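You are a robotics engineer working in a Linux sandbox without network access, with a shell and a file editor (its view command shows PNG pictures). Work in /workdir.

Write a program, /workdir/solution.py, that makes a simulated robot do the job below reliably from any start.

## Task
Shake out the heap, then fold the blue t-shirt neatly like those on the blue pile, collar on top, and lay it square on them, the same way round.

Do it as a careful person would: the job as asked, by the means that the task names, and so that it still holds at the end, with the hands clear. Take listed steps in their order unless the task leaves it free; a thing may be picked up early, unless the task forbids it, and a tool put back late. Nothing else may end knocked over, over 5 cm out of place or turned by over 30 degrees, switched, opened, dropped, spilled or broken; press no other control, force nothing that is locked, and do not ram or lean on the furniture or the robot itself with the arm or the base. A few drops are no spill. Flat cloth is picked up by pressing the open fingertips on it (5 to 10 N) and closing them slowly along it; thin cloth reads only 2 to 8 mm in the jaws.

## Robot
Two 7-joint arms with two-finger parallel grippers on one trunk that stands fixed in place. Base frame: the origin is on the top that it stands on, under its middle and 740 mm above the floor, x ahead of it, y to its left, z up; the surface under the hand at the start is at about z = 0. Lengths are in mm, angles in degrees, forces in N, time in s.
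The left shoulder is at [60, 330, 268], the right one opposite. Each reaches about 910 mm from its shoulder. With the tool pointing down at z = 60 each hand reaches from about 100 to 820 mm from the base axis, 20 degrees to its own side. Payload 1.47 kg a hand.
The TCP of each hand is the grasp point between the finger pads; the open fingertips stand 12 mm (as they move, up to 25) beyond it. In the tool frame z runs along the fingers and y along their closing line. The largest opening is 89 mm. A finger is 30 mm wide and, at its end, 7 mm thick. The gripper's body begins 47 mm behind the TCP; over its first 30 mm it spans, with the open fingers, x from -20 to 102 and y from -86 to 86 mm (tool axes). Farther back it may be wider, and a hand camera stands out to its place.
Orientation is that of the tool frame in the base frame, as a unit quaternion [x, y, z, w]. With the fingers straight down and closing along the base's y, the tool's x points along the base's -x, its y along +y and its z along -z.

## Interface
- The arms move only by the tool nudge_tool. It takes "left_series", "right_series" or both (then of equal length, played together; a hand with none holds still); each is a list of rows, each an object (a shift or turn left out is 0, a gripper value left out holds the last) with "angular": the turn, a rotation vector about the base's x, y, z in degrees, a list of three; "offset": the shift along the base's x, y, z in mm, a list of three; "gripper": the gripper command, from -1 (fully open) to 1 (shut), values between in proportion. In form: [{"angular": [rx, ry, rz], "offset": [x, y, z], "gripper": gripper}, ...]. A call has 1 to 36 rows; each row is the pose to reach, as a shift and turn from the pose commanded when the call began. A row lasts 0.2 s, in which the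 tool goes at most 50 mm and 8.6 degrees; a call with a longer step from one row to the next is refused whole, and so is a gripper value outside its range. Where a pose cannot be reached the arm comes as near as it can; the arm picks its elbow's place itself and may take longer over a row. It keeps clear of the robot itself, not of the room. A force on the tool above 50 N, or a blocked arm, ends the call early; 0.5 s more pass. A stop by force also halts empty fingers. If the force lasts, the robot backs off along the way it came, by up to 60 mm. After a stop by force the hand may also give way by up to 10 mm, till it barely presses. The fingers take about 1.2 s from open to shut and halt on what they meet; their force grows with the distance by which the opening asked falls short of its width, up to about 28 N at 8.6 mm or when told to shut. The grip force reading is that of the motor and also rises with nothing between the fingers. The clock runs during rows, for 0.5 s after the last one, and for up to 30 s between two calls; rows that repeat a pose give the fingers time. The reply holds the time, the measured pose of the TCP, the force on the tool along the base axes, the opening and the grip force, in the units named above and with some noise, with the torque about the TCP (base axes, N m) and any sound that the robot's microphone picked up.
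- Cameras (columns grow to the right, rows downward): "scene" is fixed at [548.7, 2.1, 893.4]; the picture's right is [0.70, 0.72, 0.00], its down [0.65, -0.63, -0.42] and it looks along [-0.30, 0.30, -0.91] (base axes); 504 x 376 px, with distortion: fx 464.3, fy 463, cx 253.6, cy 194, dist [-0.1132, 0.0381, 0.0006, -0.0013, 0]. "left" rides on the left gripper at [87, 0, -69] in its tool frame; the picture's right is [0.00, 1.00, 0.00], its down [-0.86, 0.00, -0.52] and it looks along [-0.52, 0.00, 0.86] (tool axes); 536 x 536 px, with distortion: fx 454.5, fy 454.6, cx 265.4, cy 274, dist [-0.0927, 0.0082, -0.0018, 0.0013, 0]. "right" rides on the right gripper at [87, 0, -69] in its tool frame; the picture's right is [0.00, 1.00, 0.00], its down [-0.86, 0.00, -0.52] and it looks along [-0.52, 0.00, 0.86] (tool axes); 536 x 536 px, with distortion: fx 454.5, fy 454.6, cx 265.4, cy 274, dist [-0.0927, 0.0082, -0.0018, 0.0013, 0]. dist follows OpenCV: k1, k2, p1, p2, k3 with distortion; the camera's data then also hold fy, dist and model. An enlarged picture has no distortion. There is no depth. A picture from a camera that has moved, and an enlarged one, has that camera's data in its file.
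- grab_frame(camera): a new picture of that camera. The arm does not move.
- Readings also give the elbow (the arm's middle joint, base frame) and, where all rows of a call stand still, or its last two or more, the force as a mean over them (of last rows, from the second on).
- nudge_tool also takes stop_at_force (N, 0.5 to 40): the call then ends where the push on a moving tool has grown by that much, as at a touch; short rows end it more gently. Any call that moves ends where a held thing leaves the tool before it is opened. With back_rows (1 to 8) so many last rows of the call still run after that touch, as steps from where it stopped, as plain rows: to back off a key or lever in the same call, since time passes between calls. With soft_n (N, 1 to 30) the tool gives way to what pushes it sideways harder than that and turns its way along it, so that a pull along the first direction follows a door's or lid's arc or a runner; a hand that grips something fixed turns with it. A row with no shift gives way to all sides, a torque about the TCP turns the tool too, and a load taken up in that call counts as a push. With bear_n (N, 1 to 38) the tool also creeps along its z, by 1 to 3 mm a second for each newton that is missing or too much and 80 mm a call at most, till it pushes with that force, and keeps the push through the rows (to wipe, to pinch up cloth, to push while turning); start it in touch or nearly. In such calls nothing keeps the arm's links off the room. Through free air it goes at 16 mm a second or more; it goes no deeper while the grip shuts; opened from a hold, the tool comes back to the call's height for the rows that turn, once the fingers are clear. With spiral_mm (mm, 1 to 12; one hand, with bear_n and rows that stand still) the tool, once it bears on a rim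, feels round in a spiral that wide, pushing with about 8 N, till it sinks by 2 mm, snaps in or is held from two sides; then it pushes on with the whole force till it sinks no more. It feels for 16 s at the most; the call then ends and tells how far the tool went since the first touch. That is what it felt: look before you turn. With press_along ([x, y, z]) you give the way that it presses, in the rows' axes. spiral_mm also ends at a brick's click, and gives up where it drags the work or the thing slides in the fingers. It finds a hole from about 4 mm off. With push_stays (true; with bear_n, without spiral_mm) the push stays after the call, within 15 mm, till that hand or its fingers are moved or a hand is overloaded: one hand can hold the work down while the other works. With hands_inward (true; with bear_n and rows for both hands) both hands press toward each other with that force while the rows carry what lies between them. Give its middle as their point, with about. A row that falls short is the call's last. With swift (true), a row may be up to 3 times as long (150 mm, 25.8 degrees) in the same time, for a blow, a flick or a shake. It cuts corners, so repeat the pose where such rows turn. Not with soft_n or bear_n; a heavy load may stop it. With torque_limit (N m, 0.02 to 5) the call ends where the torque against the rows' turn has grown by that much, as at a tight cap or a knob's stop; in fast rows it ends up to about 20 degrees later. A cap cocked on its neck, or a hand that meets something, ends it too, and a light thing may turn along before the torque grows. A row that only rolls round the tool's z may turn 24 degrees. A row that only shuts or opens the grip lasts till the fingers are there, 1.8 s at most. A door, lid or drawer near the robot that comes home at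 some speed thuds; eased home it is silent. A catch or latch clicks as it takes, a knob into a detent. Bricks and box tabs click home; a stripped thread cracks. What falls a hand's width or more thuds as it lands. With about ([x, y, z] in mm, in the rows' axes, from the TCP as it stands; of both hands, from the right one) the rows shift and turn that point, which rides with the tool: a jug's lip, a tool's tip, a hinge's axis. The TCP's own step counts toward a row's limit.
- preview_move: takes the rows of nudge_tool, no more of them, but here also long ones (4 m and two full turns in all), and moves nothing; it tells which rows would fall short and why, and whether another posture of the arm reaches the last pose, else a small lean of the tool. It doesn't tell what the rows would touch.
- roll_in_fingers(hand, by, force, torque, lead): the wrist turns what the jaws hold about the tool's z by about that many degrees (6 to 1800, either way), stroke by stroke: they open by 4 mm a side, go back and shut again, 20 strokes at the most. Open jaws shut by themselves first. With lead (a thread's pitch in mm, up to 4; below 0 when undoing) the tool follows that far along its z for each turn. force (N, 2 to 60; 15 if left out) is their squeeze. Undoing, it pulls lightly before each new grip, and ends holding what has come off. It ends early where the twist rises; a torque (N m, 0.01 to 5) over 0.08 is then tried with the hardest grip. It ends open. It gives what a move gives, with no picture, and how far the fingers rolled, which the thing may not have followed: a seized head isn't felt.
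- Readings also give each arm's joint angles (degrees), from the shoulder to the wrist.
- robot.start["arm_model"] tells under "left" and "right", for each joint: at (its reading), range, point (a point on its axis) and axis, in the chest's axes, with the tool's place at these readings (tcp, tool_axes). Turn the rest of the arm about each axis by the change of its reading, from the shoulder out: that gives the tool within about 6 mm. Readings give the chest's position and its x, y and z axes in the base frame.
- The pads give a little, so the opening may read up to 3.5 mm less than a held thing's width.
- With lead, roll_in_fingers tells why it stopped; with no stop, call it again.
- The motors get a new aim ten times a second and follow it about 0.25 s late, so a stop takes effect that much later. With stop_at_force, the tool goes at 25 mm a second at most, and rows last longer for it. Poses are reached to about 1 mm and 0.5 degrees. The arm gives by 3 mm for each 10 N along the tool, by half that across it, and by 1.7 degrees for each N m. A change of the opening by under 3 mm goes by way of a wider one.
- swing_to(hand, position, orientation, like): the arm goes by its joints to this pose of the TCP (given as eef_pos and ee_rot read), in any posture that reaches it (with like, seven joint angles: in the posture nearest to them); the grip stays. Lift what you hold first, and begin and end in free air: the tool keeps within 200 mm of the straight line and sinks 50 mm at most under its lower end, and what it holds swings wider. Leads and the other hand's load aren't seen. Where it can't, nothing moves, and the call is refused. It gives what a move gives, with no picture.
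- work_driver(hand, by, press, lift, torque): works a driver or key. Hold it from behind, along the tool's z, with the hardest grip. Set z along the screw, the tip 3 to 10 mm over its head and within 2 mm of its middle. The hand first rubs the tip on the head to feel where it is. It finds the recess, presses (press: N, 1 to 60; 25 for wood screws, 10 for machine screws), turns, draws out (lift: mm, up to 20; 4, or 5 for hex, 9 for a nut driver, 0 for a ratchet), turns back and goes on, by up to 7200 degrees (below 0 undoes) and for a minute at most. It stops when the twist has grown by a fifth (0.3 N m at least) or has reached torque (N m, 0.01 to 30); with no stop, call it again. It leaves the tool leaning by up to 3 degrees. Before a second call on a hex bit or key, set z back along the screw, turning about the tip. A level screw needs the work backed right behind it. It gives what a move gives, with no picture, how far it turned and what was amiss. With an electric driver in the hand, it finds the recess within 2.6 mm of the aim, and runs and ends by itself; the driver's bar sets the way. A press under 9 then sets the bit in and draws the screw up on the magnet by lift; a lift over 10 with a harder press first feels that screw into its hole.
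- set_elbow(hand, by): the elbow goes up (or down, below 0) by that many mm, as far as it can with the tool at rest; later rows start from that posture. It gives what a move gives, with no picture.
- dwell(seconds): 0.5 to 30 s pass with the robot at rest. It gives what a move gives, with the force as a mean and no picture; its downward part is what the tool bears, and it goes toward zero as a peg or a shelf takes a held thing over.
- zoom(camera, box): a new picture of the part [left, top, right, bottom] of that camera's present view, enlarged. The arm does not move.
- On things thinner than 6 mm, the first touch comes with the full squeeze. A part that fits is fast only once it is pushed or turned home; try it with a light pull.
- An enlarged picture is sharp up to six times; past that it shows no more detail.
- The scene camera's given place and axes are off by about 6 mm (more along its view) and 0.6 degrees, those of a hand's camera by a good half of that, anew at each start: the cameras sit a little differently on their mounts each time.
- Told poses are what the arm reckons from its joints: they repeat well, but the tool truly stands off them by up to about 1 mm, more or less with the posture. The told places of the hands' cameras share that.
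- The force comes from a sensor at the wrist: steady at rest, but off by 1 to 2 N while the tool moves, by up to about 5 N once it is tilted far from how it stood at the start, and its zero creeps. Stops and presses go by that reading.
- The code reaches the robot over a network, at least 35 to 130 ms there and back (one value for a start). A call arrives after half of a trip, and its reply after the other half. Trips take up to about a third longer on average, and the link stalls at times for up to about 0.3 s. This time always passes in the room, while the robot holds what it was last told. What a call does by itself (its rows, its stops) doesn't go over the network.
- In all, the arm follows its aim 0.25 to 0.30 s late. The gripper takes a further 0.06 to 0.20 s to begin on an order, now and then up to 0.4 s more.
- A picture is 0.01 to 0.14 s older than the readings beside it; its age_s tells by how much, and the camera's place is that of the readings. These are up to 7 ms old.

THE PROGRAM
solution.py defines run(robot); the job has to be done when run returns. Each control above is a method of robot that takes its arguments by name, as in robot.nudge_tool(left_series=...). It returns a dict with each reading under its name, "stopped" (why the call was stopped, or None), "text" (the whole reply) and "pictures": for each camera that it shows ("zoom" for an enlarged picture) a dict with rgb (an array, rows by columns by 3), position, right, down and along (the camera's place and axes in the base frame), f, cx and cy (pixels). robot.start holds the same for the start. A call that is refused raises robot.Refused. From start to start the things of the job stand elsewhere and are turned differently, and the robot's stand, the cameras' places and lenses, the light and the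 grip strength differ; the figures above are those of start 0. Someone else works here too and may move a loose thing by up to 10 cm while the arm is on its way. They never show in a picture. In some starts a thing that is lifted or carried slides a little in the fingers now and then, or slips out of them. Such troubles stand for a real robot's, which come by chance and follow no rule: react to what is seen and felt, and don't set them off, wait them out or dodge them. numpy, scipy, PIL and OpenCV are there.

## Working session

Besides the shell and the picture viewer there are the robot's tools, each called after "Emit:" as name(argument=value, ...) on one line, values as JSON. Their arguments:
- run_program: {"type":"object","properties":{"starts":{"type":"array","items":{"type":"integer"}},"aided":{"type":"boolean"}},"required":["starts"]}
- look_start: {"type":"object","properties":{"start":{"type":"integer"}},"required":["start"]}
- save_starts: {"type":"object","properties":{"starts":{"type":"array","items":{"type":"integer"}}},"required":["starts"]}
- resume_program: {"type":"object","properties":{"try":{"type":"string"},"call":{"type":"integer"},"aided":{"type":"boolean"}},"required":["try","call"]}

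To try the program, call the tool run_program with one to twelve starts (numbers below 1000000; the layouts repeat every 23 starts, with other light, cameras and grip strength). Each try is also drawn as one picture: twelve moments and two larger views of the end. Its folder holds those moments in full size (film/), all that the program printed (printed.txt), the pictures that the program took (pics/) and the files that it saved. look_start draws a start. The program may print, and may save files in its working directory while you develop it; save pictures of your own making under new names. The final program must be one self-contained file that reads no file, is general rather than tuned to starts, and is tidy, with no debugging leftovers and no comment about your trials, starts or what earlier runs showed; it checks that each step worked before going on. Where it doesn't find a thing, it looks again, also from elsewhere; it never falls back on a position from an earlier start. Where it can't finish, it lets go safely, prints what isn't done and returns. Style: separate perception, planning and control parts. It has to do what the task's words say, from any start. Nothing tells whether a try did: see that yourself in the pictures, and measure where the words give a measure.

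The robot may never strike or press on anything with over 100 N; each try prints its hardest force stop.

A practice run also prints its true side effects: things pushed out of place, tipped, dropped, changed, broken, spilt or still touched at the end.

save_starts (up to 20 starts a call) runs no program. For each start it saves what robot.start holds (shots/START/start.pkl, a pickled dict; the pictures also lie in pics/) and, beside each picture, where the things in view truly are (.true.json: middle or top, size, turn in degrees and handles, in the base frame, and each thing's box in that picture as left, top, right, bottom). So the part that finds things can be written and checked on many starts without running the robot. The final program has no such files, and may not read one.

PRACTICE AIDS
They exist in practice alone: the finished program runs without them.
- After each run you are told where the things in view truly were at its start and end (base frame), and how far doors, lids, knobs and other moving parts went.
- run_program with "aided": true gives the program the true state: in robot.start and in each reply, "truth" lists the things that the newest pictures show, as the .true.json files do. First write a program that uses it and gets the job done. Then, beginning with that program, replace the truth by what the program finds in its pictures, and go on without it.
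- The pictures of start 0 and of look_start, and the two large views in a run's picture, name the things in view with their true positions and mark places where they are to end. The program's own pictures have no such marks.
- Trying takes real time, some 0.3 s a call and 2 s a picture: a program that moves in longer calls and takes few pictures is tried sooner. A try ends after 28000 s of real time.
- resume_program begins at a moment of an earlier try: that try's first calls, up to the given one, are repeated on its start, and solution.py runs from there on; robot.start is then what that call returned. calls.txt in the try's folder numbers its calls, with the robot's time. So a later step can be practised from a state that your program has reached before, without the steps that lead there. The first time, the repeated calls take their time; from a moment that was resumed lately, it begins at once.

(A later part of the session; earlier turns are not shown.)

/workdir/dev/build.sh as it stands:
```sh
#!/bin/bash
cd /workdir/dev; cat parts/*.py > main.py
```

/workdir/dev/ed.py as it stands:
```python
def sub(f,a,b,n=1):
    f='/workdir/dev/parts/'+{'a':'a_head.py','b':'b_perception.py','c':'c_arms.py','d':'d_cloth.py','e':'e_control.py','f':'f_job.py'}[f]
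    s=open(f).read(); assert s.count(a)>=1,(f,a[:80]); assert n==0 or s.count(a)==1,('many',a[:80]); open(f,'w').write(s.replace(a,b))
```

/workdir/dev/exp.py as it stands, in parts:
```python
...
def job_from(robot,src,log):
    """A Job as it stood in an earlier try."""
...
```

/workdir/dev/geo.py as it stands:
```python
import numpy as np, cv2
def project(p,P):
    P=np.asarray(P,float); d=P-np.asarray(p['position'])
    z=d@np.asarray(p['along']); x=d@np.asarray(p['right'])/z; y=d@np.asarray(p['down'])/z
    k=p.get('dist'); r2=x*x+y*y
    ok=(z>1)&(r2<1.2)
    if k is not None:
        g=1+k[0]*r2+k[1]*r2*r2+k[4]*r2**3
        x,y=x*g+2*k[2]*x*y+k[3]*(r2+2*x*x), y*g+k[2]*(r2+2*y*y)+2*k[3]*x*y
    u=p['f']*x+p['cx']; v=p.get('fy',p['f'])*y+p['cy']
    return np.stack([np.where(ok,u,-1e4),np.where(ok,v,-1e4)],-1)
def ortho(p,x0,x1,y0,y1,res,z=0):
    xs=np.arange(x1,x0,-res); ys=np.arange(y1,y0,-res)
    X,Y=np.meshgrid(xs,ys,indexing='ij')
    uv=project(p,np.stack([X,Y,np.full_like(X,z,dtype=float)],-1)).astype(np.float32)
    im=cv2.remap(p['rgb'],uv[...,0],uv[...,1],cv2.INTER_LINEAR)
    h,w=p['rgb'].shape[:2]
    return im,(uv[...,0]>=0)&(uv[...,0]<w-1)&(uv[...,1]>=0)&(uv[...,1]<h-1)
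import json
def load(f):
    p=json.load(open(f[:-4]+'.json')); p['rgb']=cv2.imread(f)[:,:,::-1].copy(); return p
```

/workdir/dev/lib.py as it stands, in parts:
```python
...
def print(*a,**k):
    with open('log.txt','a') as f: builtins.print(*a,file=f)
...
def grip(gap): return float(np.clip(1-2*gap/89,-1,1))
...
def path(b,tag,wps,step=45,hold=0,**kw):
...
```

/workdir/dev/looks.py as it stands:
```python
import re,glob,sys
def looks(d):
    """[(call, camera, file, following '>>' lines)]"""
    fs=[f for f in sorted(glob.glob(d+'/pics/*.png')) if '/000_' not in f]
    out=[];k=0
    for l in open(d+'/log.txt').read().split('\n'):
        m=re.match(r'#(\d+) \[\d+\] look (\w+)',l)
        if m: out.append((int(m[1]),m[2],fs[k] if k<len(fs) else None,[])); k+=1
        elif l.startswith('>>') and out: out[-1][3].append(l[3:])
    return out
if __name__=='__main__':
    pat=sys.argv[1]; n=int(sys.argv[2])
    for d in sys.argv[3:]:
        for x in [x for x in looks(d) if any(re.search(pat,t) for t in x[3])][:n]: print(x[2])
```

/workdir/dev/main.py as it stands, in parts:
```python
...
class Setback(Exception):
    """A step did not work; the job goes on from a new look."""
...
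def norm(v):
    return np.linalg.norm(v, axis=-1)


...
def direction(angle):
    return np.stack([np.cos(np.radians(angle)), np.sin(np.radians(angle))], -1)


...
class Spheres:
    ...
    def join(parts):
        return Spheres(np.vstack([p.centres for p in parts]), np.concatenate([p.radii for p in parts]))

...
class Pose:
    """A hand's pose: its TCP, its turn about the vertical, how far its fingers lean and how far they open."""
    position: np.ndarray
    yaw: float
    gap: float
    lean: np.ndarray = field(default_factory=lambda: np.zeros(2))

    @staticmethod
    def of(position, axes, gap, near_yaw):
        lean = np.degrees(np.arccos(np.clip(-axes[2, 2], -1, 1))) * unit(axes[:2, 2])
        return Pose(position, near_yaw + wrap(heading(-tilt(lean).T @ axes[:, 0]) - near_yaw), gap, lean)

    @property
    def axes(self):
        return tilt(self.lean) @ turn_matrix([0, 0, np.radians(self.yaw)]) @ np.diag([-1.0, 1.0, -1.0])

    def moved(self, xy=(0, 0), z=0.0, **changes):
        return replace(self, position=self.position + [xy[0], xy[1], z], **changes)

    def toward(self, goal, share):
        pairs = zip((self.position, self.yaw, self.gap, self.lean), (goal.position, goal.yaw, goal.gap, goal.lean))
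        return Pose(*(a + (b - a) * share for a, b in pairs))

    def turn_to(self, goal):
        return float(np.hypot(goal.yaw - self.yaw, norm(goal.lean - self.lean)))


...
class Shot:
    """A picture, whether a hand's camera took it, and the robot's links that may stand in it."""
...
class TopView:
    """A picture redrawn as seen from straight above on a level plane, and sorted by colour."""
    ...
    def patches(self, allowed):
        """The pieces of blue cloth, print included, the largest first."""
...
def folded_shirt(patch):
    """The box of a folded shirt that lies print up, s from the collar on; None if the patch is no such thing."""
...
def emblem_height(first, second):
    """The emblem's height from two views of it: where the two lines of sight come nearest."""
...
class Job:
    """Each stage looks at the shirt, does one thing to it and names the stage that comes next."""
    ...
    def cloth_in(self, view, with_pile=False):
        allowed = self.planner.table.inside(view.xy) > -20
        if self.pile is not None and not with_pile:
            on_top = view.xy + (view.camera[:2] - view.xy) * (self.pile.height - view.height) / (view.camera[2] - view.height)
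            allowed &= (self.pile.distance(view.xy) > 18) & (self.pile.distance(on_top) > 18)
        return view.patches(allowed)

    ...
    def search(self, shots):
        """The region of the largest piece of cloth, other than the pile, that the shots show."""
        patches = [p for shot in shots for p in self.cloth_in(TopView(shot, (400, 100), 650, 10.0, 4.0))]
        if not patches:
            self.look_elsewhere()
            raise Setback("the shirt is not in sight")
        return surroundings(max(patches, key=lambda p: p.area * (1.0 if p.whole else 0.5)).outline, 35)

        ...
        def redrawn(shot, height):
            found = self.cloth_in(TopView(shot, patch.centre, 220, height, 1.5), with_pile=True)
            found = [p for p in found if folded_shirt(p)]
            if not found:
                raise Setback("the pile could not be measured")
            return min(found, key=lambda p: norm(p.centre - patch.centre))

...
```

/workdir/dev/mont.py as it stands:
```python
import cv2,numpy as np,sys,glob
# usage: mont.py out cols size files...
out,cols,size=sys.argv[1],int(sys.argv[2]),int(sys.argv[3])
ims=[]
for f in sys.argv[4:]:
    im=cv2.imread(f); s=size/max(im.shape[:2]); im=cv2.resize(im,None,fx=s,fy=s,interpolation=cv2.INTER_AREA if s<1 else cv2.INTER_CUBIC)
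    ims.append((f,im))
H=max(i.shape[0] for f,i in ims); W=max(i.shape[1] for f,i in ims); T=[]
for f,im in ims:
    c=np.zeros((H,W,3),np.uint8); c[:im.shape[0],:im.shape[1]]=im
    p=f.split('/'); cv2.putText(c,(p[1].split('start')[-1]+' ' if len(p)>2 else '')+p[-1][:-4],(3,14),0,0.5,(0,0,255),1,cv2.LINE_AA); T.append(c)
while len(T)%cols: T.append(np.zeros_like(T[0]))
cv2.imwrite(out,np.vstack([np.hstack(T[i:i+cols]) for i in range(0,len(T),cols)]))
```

```bash
cd /workdir/dev; cat > variant.py <<'EOF'
import sys,os
class Stop(BaseException): pass
def apply(m,run,start,log):
    import exp,pickle; exp.print=m.print
    def go(robot):
        robot.start=dict(robot.start); s0=pickle.load(open(f'/workdir/shots/{start%23}/start.pkl','rb'))
        robot.start['pictures']=s0['pictures']
        import e1; e1.print=m.print; e1.go(exp.job_from(robot,e1.SRC,log))
    m.run=go
EOF
```

```text
(no output)
```

Emit:
resume_program(try="runs/024_start2332", call=104, aided=true)

```text
start 2332: the program ran to its end; ended at 220 s after 23 calls; force stops 0; side effects: none; picture: runs/026_start2332/film.png
truly, at the start (base frame, mm): blue t-shirt middle [601.0, 273.0, 36.0], its own corners (two of the hem, then the upper outer ends) [[550.0, 333.0, 2.0], [605.0, 286.0, 2.0], [562.0, 177.0, 1.0], [628.0, 369.0, 1.0]], the middle of its top edge [646.0, 203.0, 5.0], 19% lying open; folded blue t-shirt middle [369.0, 480.0, 31.0], turned -142.0 degrees; folded blue t-shirt middle [373.0, 470.0, 10.0], turned -145.0 degrees
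truly, at the end (base frame, mm): blue t-shirt middle [365.0, 108.0, 22.0], its own corners (two of the hem, then the upper outer ends) [[346.0, 154.0, 2.0], [265.0, 151.0, 2.0], [349.0, 153.0, 47.0], [352.0, 109.0, 39.0]], the middle of its top edge [310.0, 150.0, 2.0], 24% lying open; folded blue t-shirt middle [369.0, 480.0, 31.0], turned -142.0 degrees; folded blue t-shirt middle [373.0, 470.0, 10.0], turned -145.0 degrees
```

```bash
cd /workdir; d=$(ls -d runs/*/ | tail -1); cut -c1-200 $d/log.txt | tail -32; python3 dev/mont.py view/a.png 5 380 $(ls $d/pics/*.png | tail -10)
```

```text
#3 [8] t=197.7 nudge 1  l[289, 155, 375] g88.9 F1 r[366, -72, 239] g88.5 F0 
#4 [11] t=199.6 swing   l[289, 155, 375] g88.9 F0 r[270, -192, 229] g88.5 F1 r dq0 [-3, -64, 0, 171, 44, 73, 84] 
#5 [13] t=201.0 nudge 1  l[289, 155, 375] g43.8 F0 r[270, -192, 229] g88.5 F1 
#6 [18] t=204.3 swing   l[399, 64, 168] g43.8 F0 r[270, -192, 229] g88.5 F1 l dq0 [38, -2, 0, 130, 0, 52, 83] 
#7 [26] t=205.7 nudge 4  l[399, 63, 32] g43.8 F1 r[270, -192, 229] g88.5 F1 
#8 [70] t=208.2 nudge 9 ['bear_n'] l[399, 62, 29] g4.5 F5 r[270, -192, 229] g88.5 F1 
>> pinch {'left': 4.5}
#9 [92] t=209.6 nudge 4  l[388, 75, 121] g4.5 F1 r[270, -192, 229] g88.5 F1 
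#10 [104] look right
   T {'centre': [354.0, 106.0, 41.0], 'corners': [[339.0, 238.0, 13.0], [220.0, 129.0, 10.0], [349.0, -8.0, 83.0], [472.0, 116.0, 82.0]], 'top_z': 114.0, 'own_corners': [[302.0, 198.0, 4.0], [254.0, 1
   P ([369.0, 480.0, 31.0], -142.0)
#11 [132] t=211.8 nudge 6  l[324, 136, 277] g4.5 F1 r[270, -192, 229] g88.5 F0 
#12 [135] look right
   T {'centre': [325.0, 133.0, 166.0], 'corners': [[378.0, 204.0, 248.0], [255.0, 120.0, 61.0], [296.0, 50.0, 232.0], [406.0, 171.0, 197.0]], 'top_z': 270.0, 'own_corners': [[357.0, 140.0, 57.0], [297
#13 [138] look left
   T {'centre': [322.0, 136.0, 166.0], 'corners': [[374.0, 203.0, 239.0], [249.0, 135.0, 44.0], [295.0, 50.0, 231.0], [405.0, 177.0, 207.0]], 'top_z': 271.0, 'own_corners': [[352.0, 145.0, 57.0], [291
#14 [140] look scene
   T {'centre': [319.0, 140.0, 167.0], 'corners': [[317.0, 203.0, 95.0], [234.0, 146.0, 50.0], [297.0, 51.0, 229.0], [404.0, 187.0, 237.0]], 'top_z': 271.0, 'own_corners': [[342.0, 155.0, 56.0], [276.
#15 [153] t=213.2 nudge 2  l[309, 151, 253] g4.5 F1 r[270, -192, 229] g88.5 F1 
#16 [156] look right
   T {'centre': [309.0, 149.0, 143.0], 'corners': [[362.0, 216.0, 215.0], [234.0, 147.0, 20.0], [283.0, 64.0, 208.0], [392.0, 188.0, 184.0]], 'top_z': 247.0, 'own_corners': [[338.0, 159.0, 33.0], [276
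#17 [193] t=215.9 nudge 9  l[373, 88, 73] g4.5 F1 r[270, -192, 229] g88.5 F1 
#18 [196] look right
   T {'centre': [355.0, 118.0, 29.0], 'corners': [[225.0, 155.0, 2.0], [326.0, 16.0, 29.0], [461.0, 120.0, 59.0], [345.0, 221.0, 17.0]], 'top_z': 77.0, 'own_corners': [[349.0, 153.0, 2.0], [266.0, 150
#19 [214] t=217.1 nudge 2  l[400, 63, 40] g4.5 F1 r[270, -192, 229] g88.5 F1 
#20 [218] look right
   T {'centre': [366.0, 107.0, 22.0], 'corners': [[226.0, 156.0, 3.0], [339.0, -4.0, 11.0], [483.0, 100.0, 13.0], [333.0, 220.0, 4.0]], 'top_z': 60.0, 'own_corners': [[347.0, 154.0, 2.0], [266.0, 151.
#21 [248] t=219.2 nudge 6  l[399, 63, 164] g35.3 F1 r[270, -192, 229] g88.5 F1 
#22 [250] look right
   T {'centre': [365.0, 108.0, 22.0], 'corners': [[225.0, 158.0, 2.0], [333.0, -4.0, 16.0], [484.0, 106.0, 3.0], [375.0, 214.0, 9.0]], 'top_z': 61.0, 'own_corners': [[346.0, 154.0, 2.0], [265.0, 151.0
#23 [253] look scene
   T {'centre': [365.0, 108.0, 22.0], 'corners': [[225.0, 158.0, 2.0], [333.0, -4.0, 16.0], [484.0, 106.0, 3.0], [375.0, 215.0, 9.0]], 'top_z': 61.0, 'own_corners': [[346.0, 154.0, 2.0], [265.0, 151.0
```

View /workdir/view/a.png

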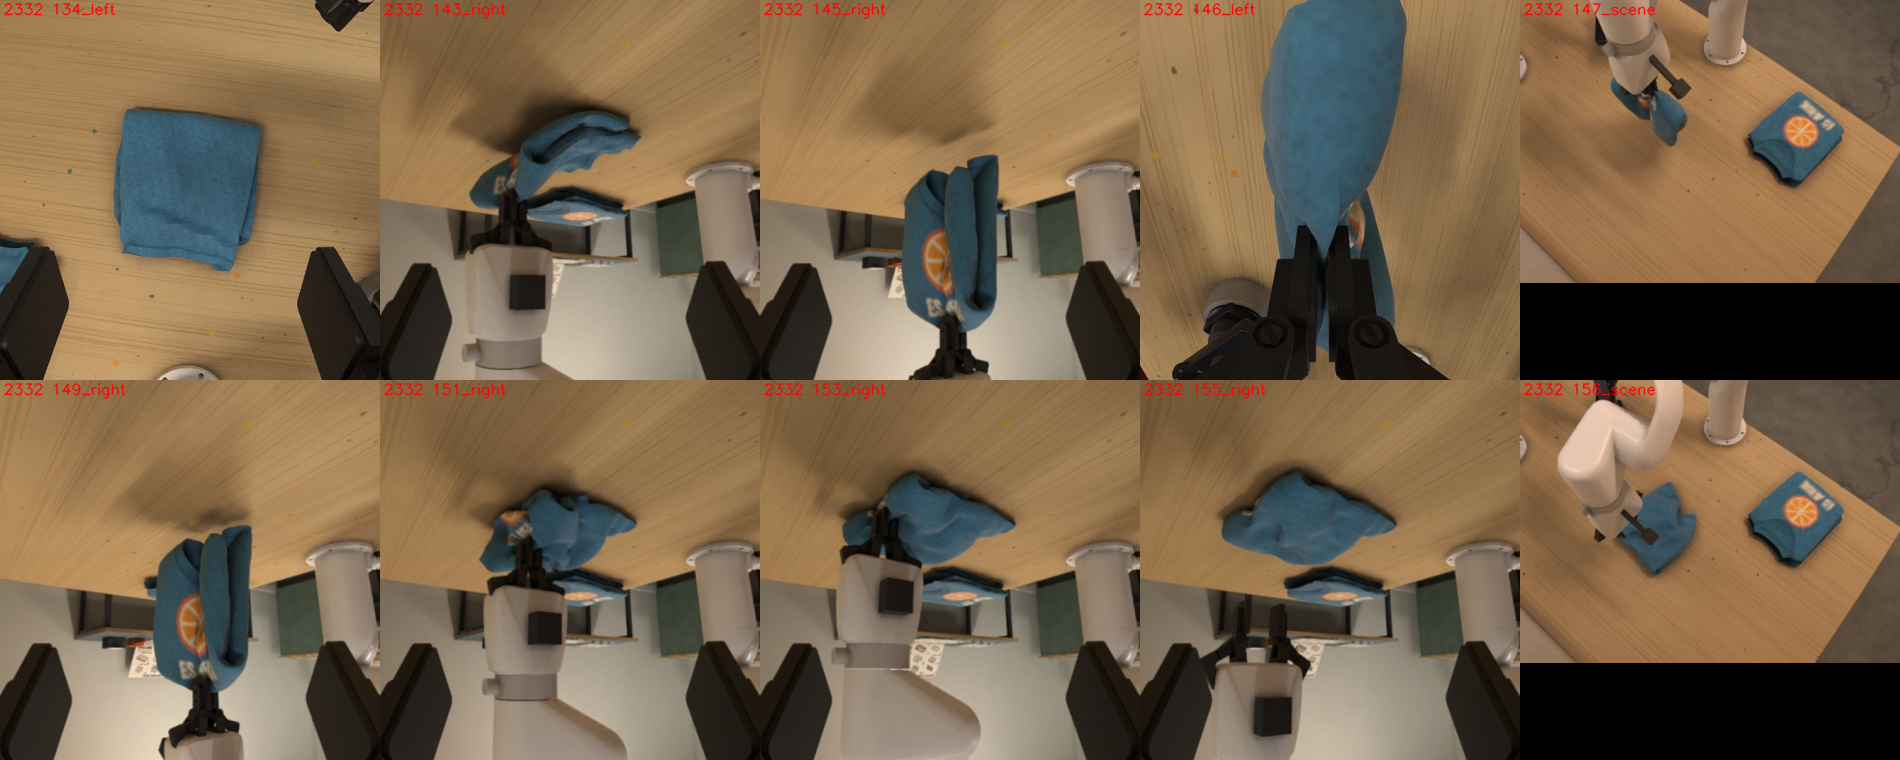

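```bash
cd /workdir/dev; python3 - <<'EOF'
from ed import sub
sub('f','''        def redrawn(shot, height):
            found = self.cloth_in(TopView(shot, patch.centre, 220, height, 1.5), with_pile=True)
            found = [p for p in found if folded_shirt(p)]
            if not found:
                raise Setback("the pile could not be measured")
            return min(found, key=lambda p: norm(p.centre - patch.centre))
''','''        def redrawn(shot, height):
            found = self.cloth_in(TopView(shot, patch.centre, 220, height, 1.5), with_pile=True)
            found = [p for p in found if 0.8 < len(p.emblem) / len(patch.emblem) < 1.25]
            if not found:
                raise Setback("the pile could not be measured")
            return min(found, key=lambda p: norm(p.centre - patch.centre))
''')
sub('f',"        return self.pile.width / 2 + 3 - 9 * np.clip(s / self.pile.length - 1, 0, 1)\n","        return self.pile.width / 2\n")
sub('f',"((cuff, 34), (corner, 22))","((cuff, 26), (corner, 22))")
sub('f',"2 * (s - length) - 22","2 * (s - length) - 30")
sub('f',"length = self.pile.length + 6","length = self.pile.length + 4")
sub('d','''    top, ahead = pile.height, direction(grip.inward)''','''    top, ahead = pile.height + 8, direction(grip.inward)''')
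sub('d','''    path = [(-70, length + 25, 35), (-70, length + 25, 35), (-70, length + 25, 35), (20, length + 5, 25),
            (length - 65, top + 45, 25), (length - 30, top + 14, 15)]
''','''    path = lay_path(length, top)
''')
sub('d','''def transfer_steps(''','''def lay_path(length, top):
    return ([(-215, length + 25, 35)] * 3 + [(-195, length - 5, 25), (-120, length - 30, 25), (-30, length - 70, 25),
            (60, top + 75, 25), (length - 45, top + 40, 20), (length - 20, top + 12, 15)])


def transfer_steps(''')
EOF
cat > variant.py <<'EOF'
import numpy as np
class Stop(BaseException): pass
def apply(m,run,start,log):
    m.Job.ROUNDS=10
    if start%2:
        def lay_path(L,top):
            R=L+6-top
            return [(-85,L+25,35)]*3+[(-45,L+6,25)]+[(R*np.sin(np.radians(a)),top+R*np.cos(np.radians(a)),25) for a in(0,15,30,45,60,76)]+[(L-20,top+12,15)]
        m.lay_path=lay_path
    log('variant',start%2)
EOF
./build.sh; python3 mock.py | grep -v 'swing\|nudge' | cut -c1-200 | tail -6
cat > t_h.py <<'EOF'
from main import *
import geo,looks,glob
for d in sorted(glob.glob('../runs/024_start*')):
    L=looks.looks(d); a,b=[geo.load(x[2]) for x in L[7:9]]
    pa=TopView(Shot(a,True),a['position'][:2],220,30,1.5); pa=max(pa.patches(np.ones(pa.seen.shape,bool)),key=lambda p:len(p.emblem))
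    pb=TopView(Shot(b,True),pa.centre,220,30,1.5); pb=max(pb.patches(np.ones(pb.seen.shape,bool)),key=lambda p:len(p.emblem))
    print(d[-4:],len(pa.emblem),len(pb.emblem),pb.whole,len(pb.emblem) and round(emblem_height(pa,pb),1))
EOF
python3 t_h.py
```

```text
transfer: bundle 216 214 out 3 Frame(origin=array([234.39054128, 205.77844227]), angle=np.float64(-44.92574784499584))
  plan ('left',) (180,) 86
pinch {'left': 4}
== 017_start71/pics/066_left.png -> inspect 0.3 t 134
inspect: box 234 200 5.5 s 3.0 33.0 t -17.0 17.0 emblem [154.  -0.]
== 017_start71/pics/078_left.png -> None 0.1 t 136
2323 3367 3385 False 35.9
2324 3384 3362 False 37.2
2325 3277 3256 True 31.5
2327 3474 3480 False 43.1
2328 3311 3299 False 32.0
2329 3358 3325 False 37.1
2330 3286 3255 False 27.8
2331 3272 3205 False 30.4
2332 3300 3229 False 30.9
2334 3329 3244 False 31.6
2340 3365 3367 False 36.6
2342 3314 3224 False 33.0
```

Emit:
run_program(starts=[2346,2347,2348,2350,2352,2353,2354,2356,2359,2361,2367,2363], aided=true)

```text
start 2346: the program ran to its end; ended at 191 s after 105 calls; force stops 0; side effects: none; picture: runs/027_start2346/film.png
truly, at the start (base frame, mm): blue t-shirt middle [545.0, 201.0, 36.0], its own corners (two of the hem, then the upper outer ends) [[483.0, 250.0, 2.0], [546.0, 214.0, 2.0], [526.0, 99.0, 1.0], [553.0, 300.0, 1.0]], the middle of its top edge [603.0, 140.0, 5.0], 19% lying open; folded blue t-shirt middle [306.0, 450.0, 31.0], turned -130.0 degrees; folded blue t-shirt middle [320.0, 446.0, 10.0], turned -133.0 degrees
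truly, at the end (base frame, mm): blue t-shirt middle [299.0, 457.0, 54.0], its own corners (two of the hem, then the upper outer ends) [[399.0, 431.0, 49.0], [320.0, 354.0, 49.0], [360.0, 456.0, 50.0], [313.0, 412.0, 60.0]], the middle of its top edge [372.0, 371.0, 52.0], 28% lying open; folded blue t-shirt middle [304.0, 452.0, 31.0], turned -131.0 degrees; folded blue t-shirt middle [320.0, 447.0, 10.0], turned -133.0 degrees

start 2347: the program ran to its end; ended at 205 s after 116 calls; force stops 0; side effects: none; picture: runs/027_start2347/film.png
truly, at the start (base frame, mm): blue t-shirt middle [487.0, 148.0, 36.0], its own corners (two of the hem, then the upper outer ends) [[427.0, 199.0, 2.0], [489.0, 161.0, 2.0], [464.0, 47.0, 1.0], [498.0, 247.0, 1.0]], the middle of its top edge [542.0, 86.0, 5.0], 19% lying open; folded blue t-shirt middle [359.0, 472.0, 31.0], turned -127.0 degrees; folded blue t-shirt middle [374.0, 471.0, 10.0], turned -130.0 degrees
truly, at the end (base frame, mm): blue t-shirt middle [336.0, 482.0, 56.0], its own corners (two of the hem, then the upper outer ends) [[449.0, 477.0, 45.0], [411.0, 413.0, 52.0], [335.0, 422.0, 51.0], [357.0, 519.0, 52.0]], the middle of its top edge [429.0, 403.0, 43.0], 26% lying open; folded blue t-shirt middle [359.0, 472.0, 31.0], turned -127.0 degrees; folded blue t-shirt middle [374.0, 471.0, 10.0], turned -130.0 degrees

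start 2348: the program ran to its end; ended at 200 s after 109 calls; force stops 0; side effects: none; picture: runs/027_start2348/film.png
truly, at the start (base frame, mm): blue t-shirt middle [531.0, 228.0, 36.0], its own corners (two of the hem, then the upper outer ends) [[475.0, 283.0, 2.0], [534.0, 241.0, 2.0], [501.0, 129.0, 1.0], [550.0, 326.0, 1.0]], the middle of its top edge [582.0, 161.0, 5.0], 19% lying open; folded blue t-shirt middle [404.0, 491.0, 31.0], turned -135.0 degrees; folded blue t-shirt middle [413.0, 486.0, 10.0], turned -137.0 degrees
truly, at the end (base frame, mm): blue t-shirt middle [393.0, 507.0, 54.0], its own corners (two of the hem, then the upper outer ends) [[513.0, 475.0, 50.0], [459.0, 407.0, 53.0], [443.0, 536.0, 51.0], [364.0, 462.0, 55.0]], the middle of its top edge [469.0, 424.0, 54.0], 26% lying open; folded blue t-shirt middle [404.0, 491.0, 31.0], turned -135.0 degrees; folded blue t-shirt middle [413.0, 486.0, 10.0], turned -137.0 degrees

start 2350: the program ran to its end; ended at 211 s after 113 calls; force stops 0; side effects: none; picture: runs/027_start2350/film.png
truly, at the start (base frame, mm): blue t-shirt middle [592.0, 284.0, 36.0], its own corners (two of the hem, then the upper outer ends) [[526.0, 328.0, 2.0], [592.0, 297.0, 2.0], [580.0, 181.0, 1.0], [592.0, 384.0, 1.0]], the middle of its top edge [654.0, 229.0, 5.0], 20% lying open; folded blue t-shirt middle [416.0, 526.0, 31.0], turned -128.0 degrees; folded blue t-shirt middle [431.0, 524.0, 10.0], turned -131.0 degrees
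truly, at the end (base frame, mm): blue t-shirt middle [415.0, 524.0, 58.0], its own corners (two of the hem, then the upper outer ends) [[544.0, 521.0, 51.0], [468.0, 453.0, 49.0], [467.0, 528.0, 61.0], [471.0, 459.0, 50.0]], the middle of its top edge [498.0, 477.0, 51.0], 25% lying open; folded blue t-shirt middle [405.0, 535.0, 31.0], turned -128.0 degrees; folded blue t-shirt middle [428.0, 527.0, 10.0], turned -131.0 degrees

start 2352: the program ran to its end; ended at 199 s after 106 calls; force stops 0; side effects: none; picture: runs/027_start2352/film.png
truly, at the start (base frame, mm): blue t-shirt middle [457.0, 147.0, 36.0], its own corners (two of the hem, then the upper outer ends) [[404.0, 206.0, 2.0], [461.0, 160.0, 2.0], [421.0, 50.0, 1.0], [482.0, 244.0, 1.0]], the middle of its top edge [503.0, 78.0, 5.0], 19% lying open; folded blue t-shirt middle [359.0, 484.0, 31.0], turned -138.0 degrees; folded blue t-shirt middle [367.0, 478.0, 10.0], turned -140.0 degrees
truly, at the end (base frame, mm): blue t-shirt middle [368.0, 481.0, 58.0], its own corners (two of the hem, then the upper outer ends) [[502.0, 467.0, 24.0], [397.0, 378.0, 52.0], [395.0, 472.0, 63.0], [401.0, 413.0, 53.0]], the middle of its top edge [392.0, 384.0, 61.0], 26% lying open; folded blue t-shirt middle [359.0, 485.0, 31.0], turned -138.0 degrees; folded blue t-shirt middle [367.0, 478.0, 10.0], turned -140.0 degrees

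start 2353: the program ran to its end; ended at 190 s after 106 calls; force stops 0; side effects: none; picture: runs/027_start2353/film.png
truly, at the start (base frame, mm): blue t-shirt middle [483.0, 157.0, 36.0], its own corners (two of the hem, then the upper outer ends) [[411.0, 189.0, 2.0], [481.0, 170.0, 2.0], [489.0, 53.0, 1.0], [466.0, 255.0, 1.0]], the middle of its top edge [554.0, 112.0, 5.0], 19% lying open; folded blue t-shirt middle [325.0, 446.0, 31.0], turned -137.0 degrees; folded blue t-shirt middle [333.0, 439.0, 10.0], turned -139.0 degrees
truly, at the end (base frame, mm): blue t-shirt middle [332.0, 438.0, 57.0], its own corners (two of the hem, then the upper outer ends) [[451.0, 412.0, 41.0], [373.0, 360.0, 51.0], [391.0, 450.0, 54.0], [410.0, 388.0, 55.0]], the middle of its top edge [371.0, 329.0, 39.0], 26% lying open; folded blue t-shirt middle [325.0, 446.0, 31.0], turned -137.0 degrees; folded blue t-shirt middle [333.0, 439.0, 10.0], turned -139.0 degrees

start 2354: the program ran to its end; ended at 190 s after 104 calls; force stops 0; side effects: none; picture: runs/027_start2354/film.png
truly, at the start (base frame, mm): blue t-shirt middle [472.0, 147.0, 36.0], its own corners (two of the hem, then the upper outer ends) [[415.0, 202.0, 2.0], [475.0, 160.0, 2.0], [444.0, 47.0, 1.0], [489.0, 245.0, 1.0]], the middle of its top edge [524.0, 82.0, 5.0], 20% lying open; folded blue t-shirt middle [289.0, 431.0, 31.0], turned -135.0 degrees; folded blue t-shirt middle [298.0, 426.0, 10.0], turned -137.0 degrees
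truly, at the end (base frame, mm): blue t-shirt middle [294.0, 428.0, 56.0], its own corners (two of the hem, then the upper outer ends) [[412.0, 399.0, 45.0], [336.0, 344.0, 52.0], [307.0, 440.0, 51.0], [359.0, 384.0, 51.0]], the middle of its top edge [351.0, 330.0, 40.0], 27% lying open; folded blue t-shirt middle [289.0, 431.0, 31.0], turned -135.0 degrees; folded blue t-shirt middle [298.0, 426.0, 10.0], turned -137.0 degrees

start 2356: the program ran to its end; ended at 191 s after 105 calls; force stops 0; side effects: none; picture: runs/027_start2356/film.png
truly, at the start (base frame, mm): blue t-shirt middle [466.0, 138.0, 36.0], its own corners (two of the hem, then the upper outer ends) [[434.0, 210.0, 2.0], [473.0, 149.0, 2.0], [401.0, 57.0, 1.0], [519.0, 222.0, 1.0]], the middle of its top edge [489.0, 58.0, 5.0], 19% lying open; folded blue t-shirt middle [356.0, 461.0, 31.0], turned -134.0 degrees; folded blue t-shirt middle [366.0, 456.0, 10.0], turned -137.0 degrees
truly, at the end (base frame, mm): blue t-shirt middle [351.0, 458.0, 54.0], its own corners (two of the hem, then the upper outer ends) [[510.0, 481.0, 12.0], [364.0, 362.0, 52.0], [390.0, 480.0, 49.0], [481.0, 416.0, 37.0]], the middle of its top edge [412.0, 367.0, 43.0], 30% lying open; folded blue t-shirt middle [354.0, 463.0, 31.0], turned -134.0 degrees; folded blue t-shirt middle [366.0, 457.0, 10.0], turned -137.0 degrees

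start 2359: the program ran to its end; ended at 197 s after 108 calls; force stops 0; side effects: none; picture: runs/027_start2359/film.png
truly, at the start (base frame, mm): blue t-shirt middle [537.0, 180.0, 36.0], its own corners (two of the hem, then the upper outer ends) [[466.0, 216.0, 2.0], [536.0, 193.0, 2.0], [538.0, 77.0, 1.0], [525.0, 279.0, 1.0]], the middle of its top edge [605.0, 133.0, 5.0], 20% lying open; folded blue t-shirt middle [345.0, 500.0, 31.0], turned -132.0 degrees; folded blue t-shirt middle [357.0, 496.0, 10.0], turned -134.0 degrees
truly, at the end (base frame, mm): blue t-shirt middle [337.0, 514.0, 57.0], its own corners (two of the hem, then the upper outer ends) [[435.0, 466.0, 45.0], [373.0, 407.0, 57.0], [393.0, 520.0, 62.0], [338.0, 467.0, 53.0]], the middle of its top edge [417.0, 439.0, 43.0], 25% lying open; folded blue t-shirt middle [345.0, 500.0, 31.0], turned -132.0 degrees; folded blue t-shirt middle [357.0, 496.0, 10.0], turned -134.0 degrees

start 2361: the program ran to its end; ended at 191 s after 101 calls; force stops 0; side effects: none; picture: runs/027_start2361/film.png
truly, at the start (base frame, mm): blue t-shirt middle [519.0, 161.0, 36.0], its own corners (two of the hem, then the upper outer ends) [[486.0, 233.0, 2.0], [526.0, 172.0, 2.0], [455.0, 79.0, 1.0], [571.0, 246.0, 1.0]], the middle of its top edge [543.0, 81.0, 5.0], 19% lying open; folded blue t-shirt middle [315.0, 431.0, 31.0], turned -139.0 degrees; folded blue t-shirt middle [321.0, 423.0, 10.0], turned -142.0 degrees
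truly, at the end (base frame, mm): blue t-shirt middle [315.0, 440.0, 56.0], its own corners (two of the hem, then the upper outer ends) [[396.0, 384.0, 52.0], [318.0, 294.0, 47.0], [362.0, 460.0, 63.0], [315.0, 384.0, 52.0]], the middle of its top edge [401.0, 357.0, 42.0], 28% lying open; folded blue t-shirt middle [321.0, 423.0, 10.0], turned -142.0 degrees

start 2367: the program ran to its end; ended at 184 s after 102 calls; force stops 0; side effects: none; picture: runs/027_start2367/film.png
truly, at the start (base frame, mm): blue t-shirt middle [537.0, 196.0, 36.0], its own corners (two of the hem, then the upper outer ends) [[465.0, 230.0, 2.0], [535.0, 209.0, 2.0], [541.0, 92.0, 1.0], [522.0, 295.0, 1.0]], the middle of its top edge [606.0, 150.0, 5.0], 19% lying open; folded blue t-shirt middle [345.0, 459.0, 31.0], turned -130.0 degrees; folded blue t-shirt middle [359.0, 457.0, 10.0], turned -132.0 degrees
truly, at the end (base frame, mm): blue t-shirt middle [339.0, 462.0, 56.0], its own corners (two of the hem, then the upper outer ends) [[466.0, 449.0, 43.0], [370.0, 379.0, 44.0], [367.0, 476.0, 50.0], [486.0, 455.0, 38.0]], the middle of its top edge [394.0, 374.0, 43.0], 28% lying open; folded blue t-shirt middle [345.0, 460.0, 31.0], turned -130.0 degrees; folded blue t-shirt middle [359.0, 457.0, 10.0], turned -132.0 degrees

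start 2363: the program ran to its end; ended at 207 s after 112 calls; force stops 0; side effects: none; picture: runs/027_start2363/film.png
truly, at the start (base frame, mm): blue t-shirt middle [652.0, 343.0, 36.0], its own corners (two of the hem, then the upper outer ends) [[621.0, 416.0, 2.0], [659.0, 354.0, 2.0], [586.0, 263.0, 1.0], [707.0, 427.0, 1.0]], the middle of its top edge [673.0, 263.0, 5.0], 20% lying open; folded blue t-shirt middle [497.0, 608.0, 31.0], turned -150.0 degrees; folded blue t-shirt middle [504.0, 601.0, 10.0], turned -152.0 degrees
truly, at the end (base frame, mm): blue t-shirt middle [495.0, 629.0, 59.0], its own corners (two of the hem, then the upper outer ends) [[597.0, 633.0, 9.0], [492.0, 541.0, 43.0], [544.0, 602.0, 43.0], [555.0, 566.0, 50.0]], the middle of its top edge [541.0, 528.0, 43.0], 25% lying open; folded blue t-shirt middle [497.0, 608.0, 31.0], turned -150.0 degrees; folded blue t-shirt middle [504.0, 601.0, 10.0], turned -152.0 degrees
```

```bash
cd /workdir; cat > dev/rep.py <<'EOF'
"""rep.py RUN: short text report + view/a.png with spread, strip, bundle, end for each start"""
import sys,glob,re; sys.path.insert(0,'/workdir/dev')
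from looks import looks
import cv2,numpy as np,geo
ds=sorted(glob.glob(f'/workdir/runs/{sys.argv[1]}_start*')); cols=[]; S=int(sys.argv[2]) if len(sys.argv)>2 else 250
pats=sys.argv[3].split(',') if len(sys.argv)>3 else ['flat','half:','transfer:','inspect']
for d in ds:
    T=open(d+'/log.txt').read(); out=[]
    for l in T.split('\n'):
        if l.startswith('variant'): out.append(l)
        if 'Error' in l or 'REFUSED' in l: out.append(l[:120])
        if not l.startswith('>>'): continue
        l=l[3:].strip()
        if l.startswith('spread'): out.append('S'+l.split()[2])
        elif l.startswith('plan'): m=int(l.split()[-1]); out+=[f'[{m}]'] if -999<m<5 else []
        elif l.startswith('flat?'): out.append('flat '+re.sub(r'\s+',' ',re.search(r'length (.*) Frame',l)[1].replace('misfit ','').replace('sleeves ','')))
        elif l.startswith('half'): w=eval(l[l.index('['):]); out.append('strip '+' '.join(l.split()[2:4])+' '+'/'.join(str(a+b) for s,a,b in w))
        elif l.startswith('transfer'): out.append(' '.join(l.split()[1:6]))
        elif l.startswith('pinch'): out+=['p'+'/'.join(re.findall(r'[\d.]+',l))] if min(map(float,re.findall(r'[\d.]+',l)))<2.1 else []
        elif not l.startswith(('table','pile [','places','cuff','grips','side:')): out.append(l[:150])
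    P=set(re.findall(r'   P \(\[(\d+)\.0, (-?\d+)',T)); P=np.array(list(P),float)
    tz=re.findall(r"'top_z': ([\d.]+)",T); t=re.findall(r' t=([\d.]+)',T)
    print(d[-4:],f'L{int(d.split("start")[-1])%23}',' | '.join(out),'| top',tz[-1:] ,'t',t[-1:],'PILE MOVED' if len(P) and np.ptp(P,axis=0).max()>6 else '')
    L=looks(d); r=[]
    for pat in pats:
        x=[x for x in L if any(pat in t for t in x[3])]
        if not x: r.append(np.zeros((S,S,3),np.uint8)); continue
        im=geo.load(x[-1][2])['rgb']
        hsv=cv2.cvtColor(im,cv2.COLOR_RGB2HSV); m=((hsv[...,0]>90)&(hsv[...,0]<115)&(hsv[...,1]>90)).astype(np.uint8)
        n,lab,st,c=cv2.connectedComponentsWithStats(m); i=1+np.argmax(st[1:,4]); cx,cy=st[i,0]+st[i,2]/2,st[i,1]+st[i,3]/2; h=int(max(st[i,2:4])/2+12)
        r.append(cv2.resize(cv2.getRectSubPix(im,(2*h,2*h),(cx,cy)),(S,S),interpolation=cv2.INTER_AREA)[:,:,::-1])
    c=np.vstack(r); cv2.putText(c,d[-4:],(3,14),0,0.5,(0,0,255),1,cv2.LINE_AA); cols.append(c)
while len(cols)%6: cols.append(np.zeros_like(cols[0]))
cv2.imwrite('/workdir/view/a.png',np.vstack([np.hstack(cols[i:i+6]) for i in range(0,len(cols),6)]))
EOF
python3 dev/rep.py 027 270 half:,transfer:,inspect
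```

```text
2346 L0 variant 0 | S28 | p2.0/3.2 | S101 | S145 | flat 433 1.5 [0.37 1.14] | strip 437 179 181/180/177/175/176 | [-26] | [-2] | [3] | bundle 225 189 out 2 | inspect: box 228 188 -7.0 s -8.0 13.0 t -3.0 19.0 emblem [114.   8.] | top ['85.0'] t ['191.1'] 
2347 L1 variant 1 | S28 | S96 | S140 | flat 437 5.1 [0.56 0.91] | S140 | flat 440 1.6 [0.33 0.5 ] | strip 440 175 178/174/172/171/174 | [-26] | [2] | bundle 224 177 out 2 | inspect: box 231 181 1.0 s 0.0 16.0 t 2.0 9.0 emblem [127.  17.] | top ['92.0'] t ['204.9'] 
2348 L2 variant 0 | S27 | p1.6/3.6 | S94 | S147 | flat 436 1.5 [1.18 1.02] | strip 443 173 168/170/171/174/177 | [-26] | [1] | p4.0/2.0 | bundle 224 179 out 0 | inspect: box 222 185 2.5 s 2.0 9.0 t -20.0 -1.0 emblem [129.   2.] | top ['89.0'] t ['200.3'] 
2350 L4 variant 0 | S27 | S47 | S100 | S144 | flat 436 2.7 [0.91 1.04] | strip 432 177 178/174/177/176/172 | [-26] | [2] | bundle 218 186 out 8 | inspect: box 232 172 1.0 s -9.0 9.0 t -4.0 1.0 emblem [128.  19.] | top ['94.0'] t ['211.3'] PILE MOVED
2352 L6 variant 0 | S29 | p2.0/1.3 | S92 | S140 | flat 434 2.2 [0.21 0.7 ] | strip 446 181 177/180/181/177/167 | [-26] | [2] | bundle 221 184 out 6 | inspect: box 228 183 2.0 s -13.0 -3.0 t -22.0 14.0 emblem [130.   8.] | top ['93.0'] t ['198.9'] 
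2353 L7 variant 1 | S27 | p1.9/3.7 | S90 | S138 | flat 432 2.8 [0.22 1.05] | strip 432 166 174/168/166/157/151 | [-30] | [1] | #90 swing_to REFUSED it found no way there; nothing moved | refused left [-24. -73.   0. 152.   0.  70.  -0.] [ 36. -63.   0. 149.   0.  63.  -0.] [ 43.   0.  29. 131.  -9.  38.  32.] | bundle 213 176 out 2 | inspect: box 236 184 0.5 s -22.0 -4.0 t -14.0 19.0 emblem [103.  25.] | top ['94.0'] t ['190.2'] 
2354 L8 variant 0 | S27 | p2.0/4.0 | S91 | S137 | flat 432 2.7 [0.18 0.53] | strip 438 170 170/169/168/168/159 | [-26] | [2] | bundle 213 172 out 2 | inspect: box 230 182 1.5 s -21.0 -4.0 t -11.0 12.0 emblem [103.  10.] | top ['85.0'] t ['190.0'] 
2356 L10 variant 0 | S28 | p2.0/3.2 | S91 | S141 | flat 440 3.2 [0.22 0.93] | strip 444 179 179/179/178/178/175 | [-27] | [2] | bundle 220 187 out 4 | inspect: box 233 203 2.5 s -12.0 11.0 t -26.0 21.0 emblem 0 | top ['93.0'] t ['190.4'] 
2359 L13 variant 1 | S29 | p2.0/3.2 | S96 | S149 | flat 437 2.1 [1.16 0.93] | strip 442 172 173/170/171/170/165 | [-26] | [2] | bundle 224 179 out 3 | inspect: box 221 174 -1.0 s 2.0 7.0 t -1.0 -1.0 emblem [121.  -7.] | top ['88.0'] t ['197.1'] 
2361 L15 variant 1 | S28 | S96 | S150 | flat 429 1.8 [1.13 1.18] | strip 440 180 174/178/178/180/176 | [-27] | [-9] | [-3] | bundle 218 186 out 1 | inspect: box 226 186 1.5 s -13.0 2.0 t -10.0 6.0 emblem [108. -12.] | top ['90.0'] t ['190.7'] 
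2363 L17 variant 1 | S28 | S52 | S100 | S144 | flat 434 1.6 [0.29 1.13] | strip 439 183 182/182/180/181/183 | [-27] | [-7] | [-1] | bundle 238 190 out 6 | inspect: box 233 183 -0.5 s -0.0 21.0 t -17.0 -3.0 emblem 0 | top ['99.0'] t ['207.2'] 
2367 L21 variant 1 | S28 | S97 | S141 | flat 435 1.5 [0.01 1.06] | strip 438 180 183/182/178/178/176 | [-27] | [2] | bundle 219 190 out 3 | inspect: box 227 196 0.5 s -4.0 9.0 t -16.0 12.0 emblem [122.  30.] | top ['88.0'] t ['183.4'] 
```

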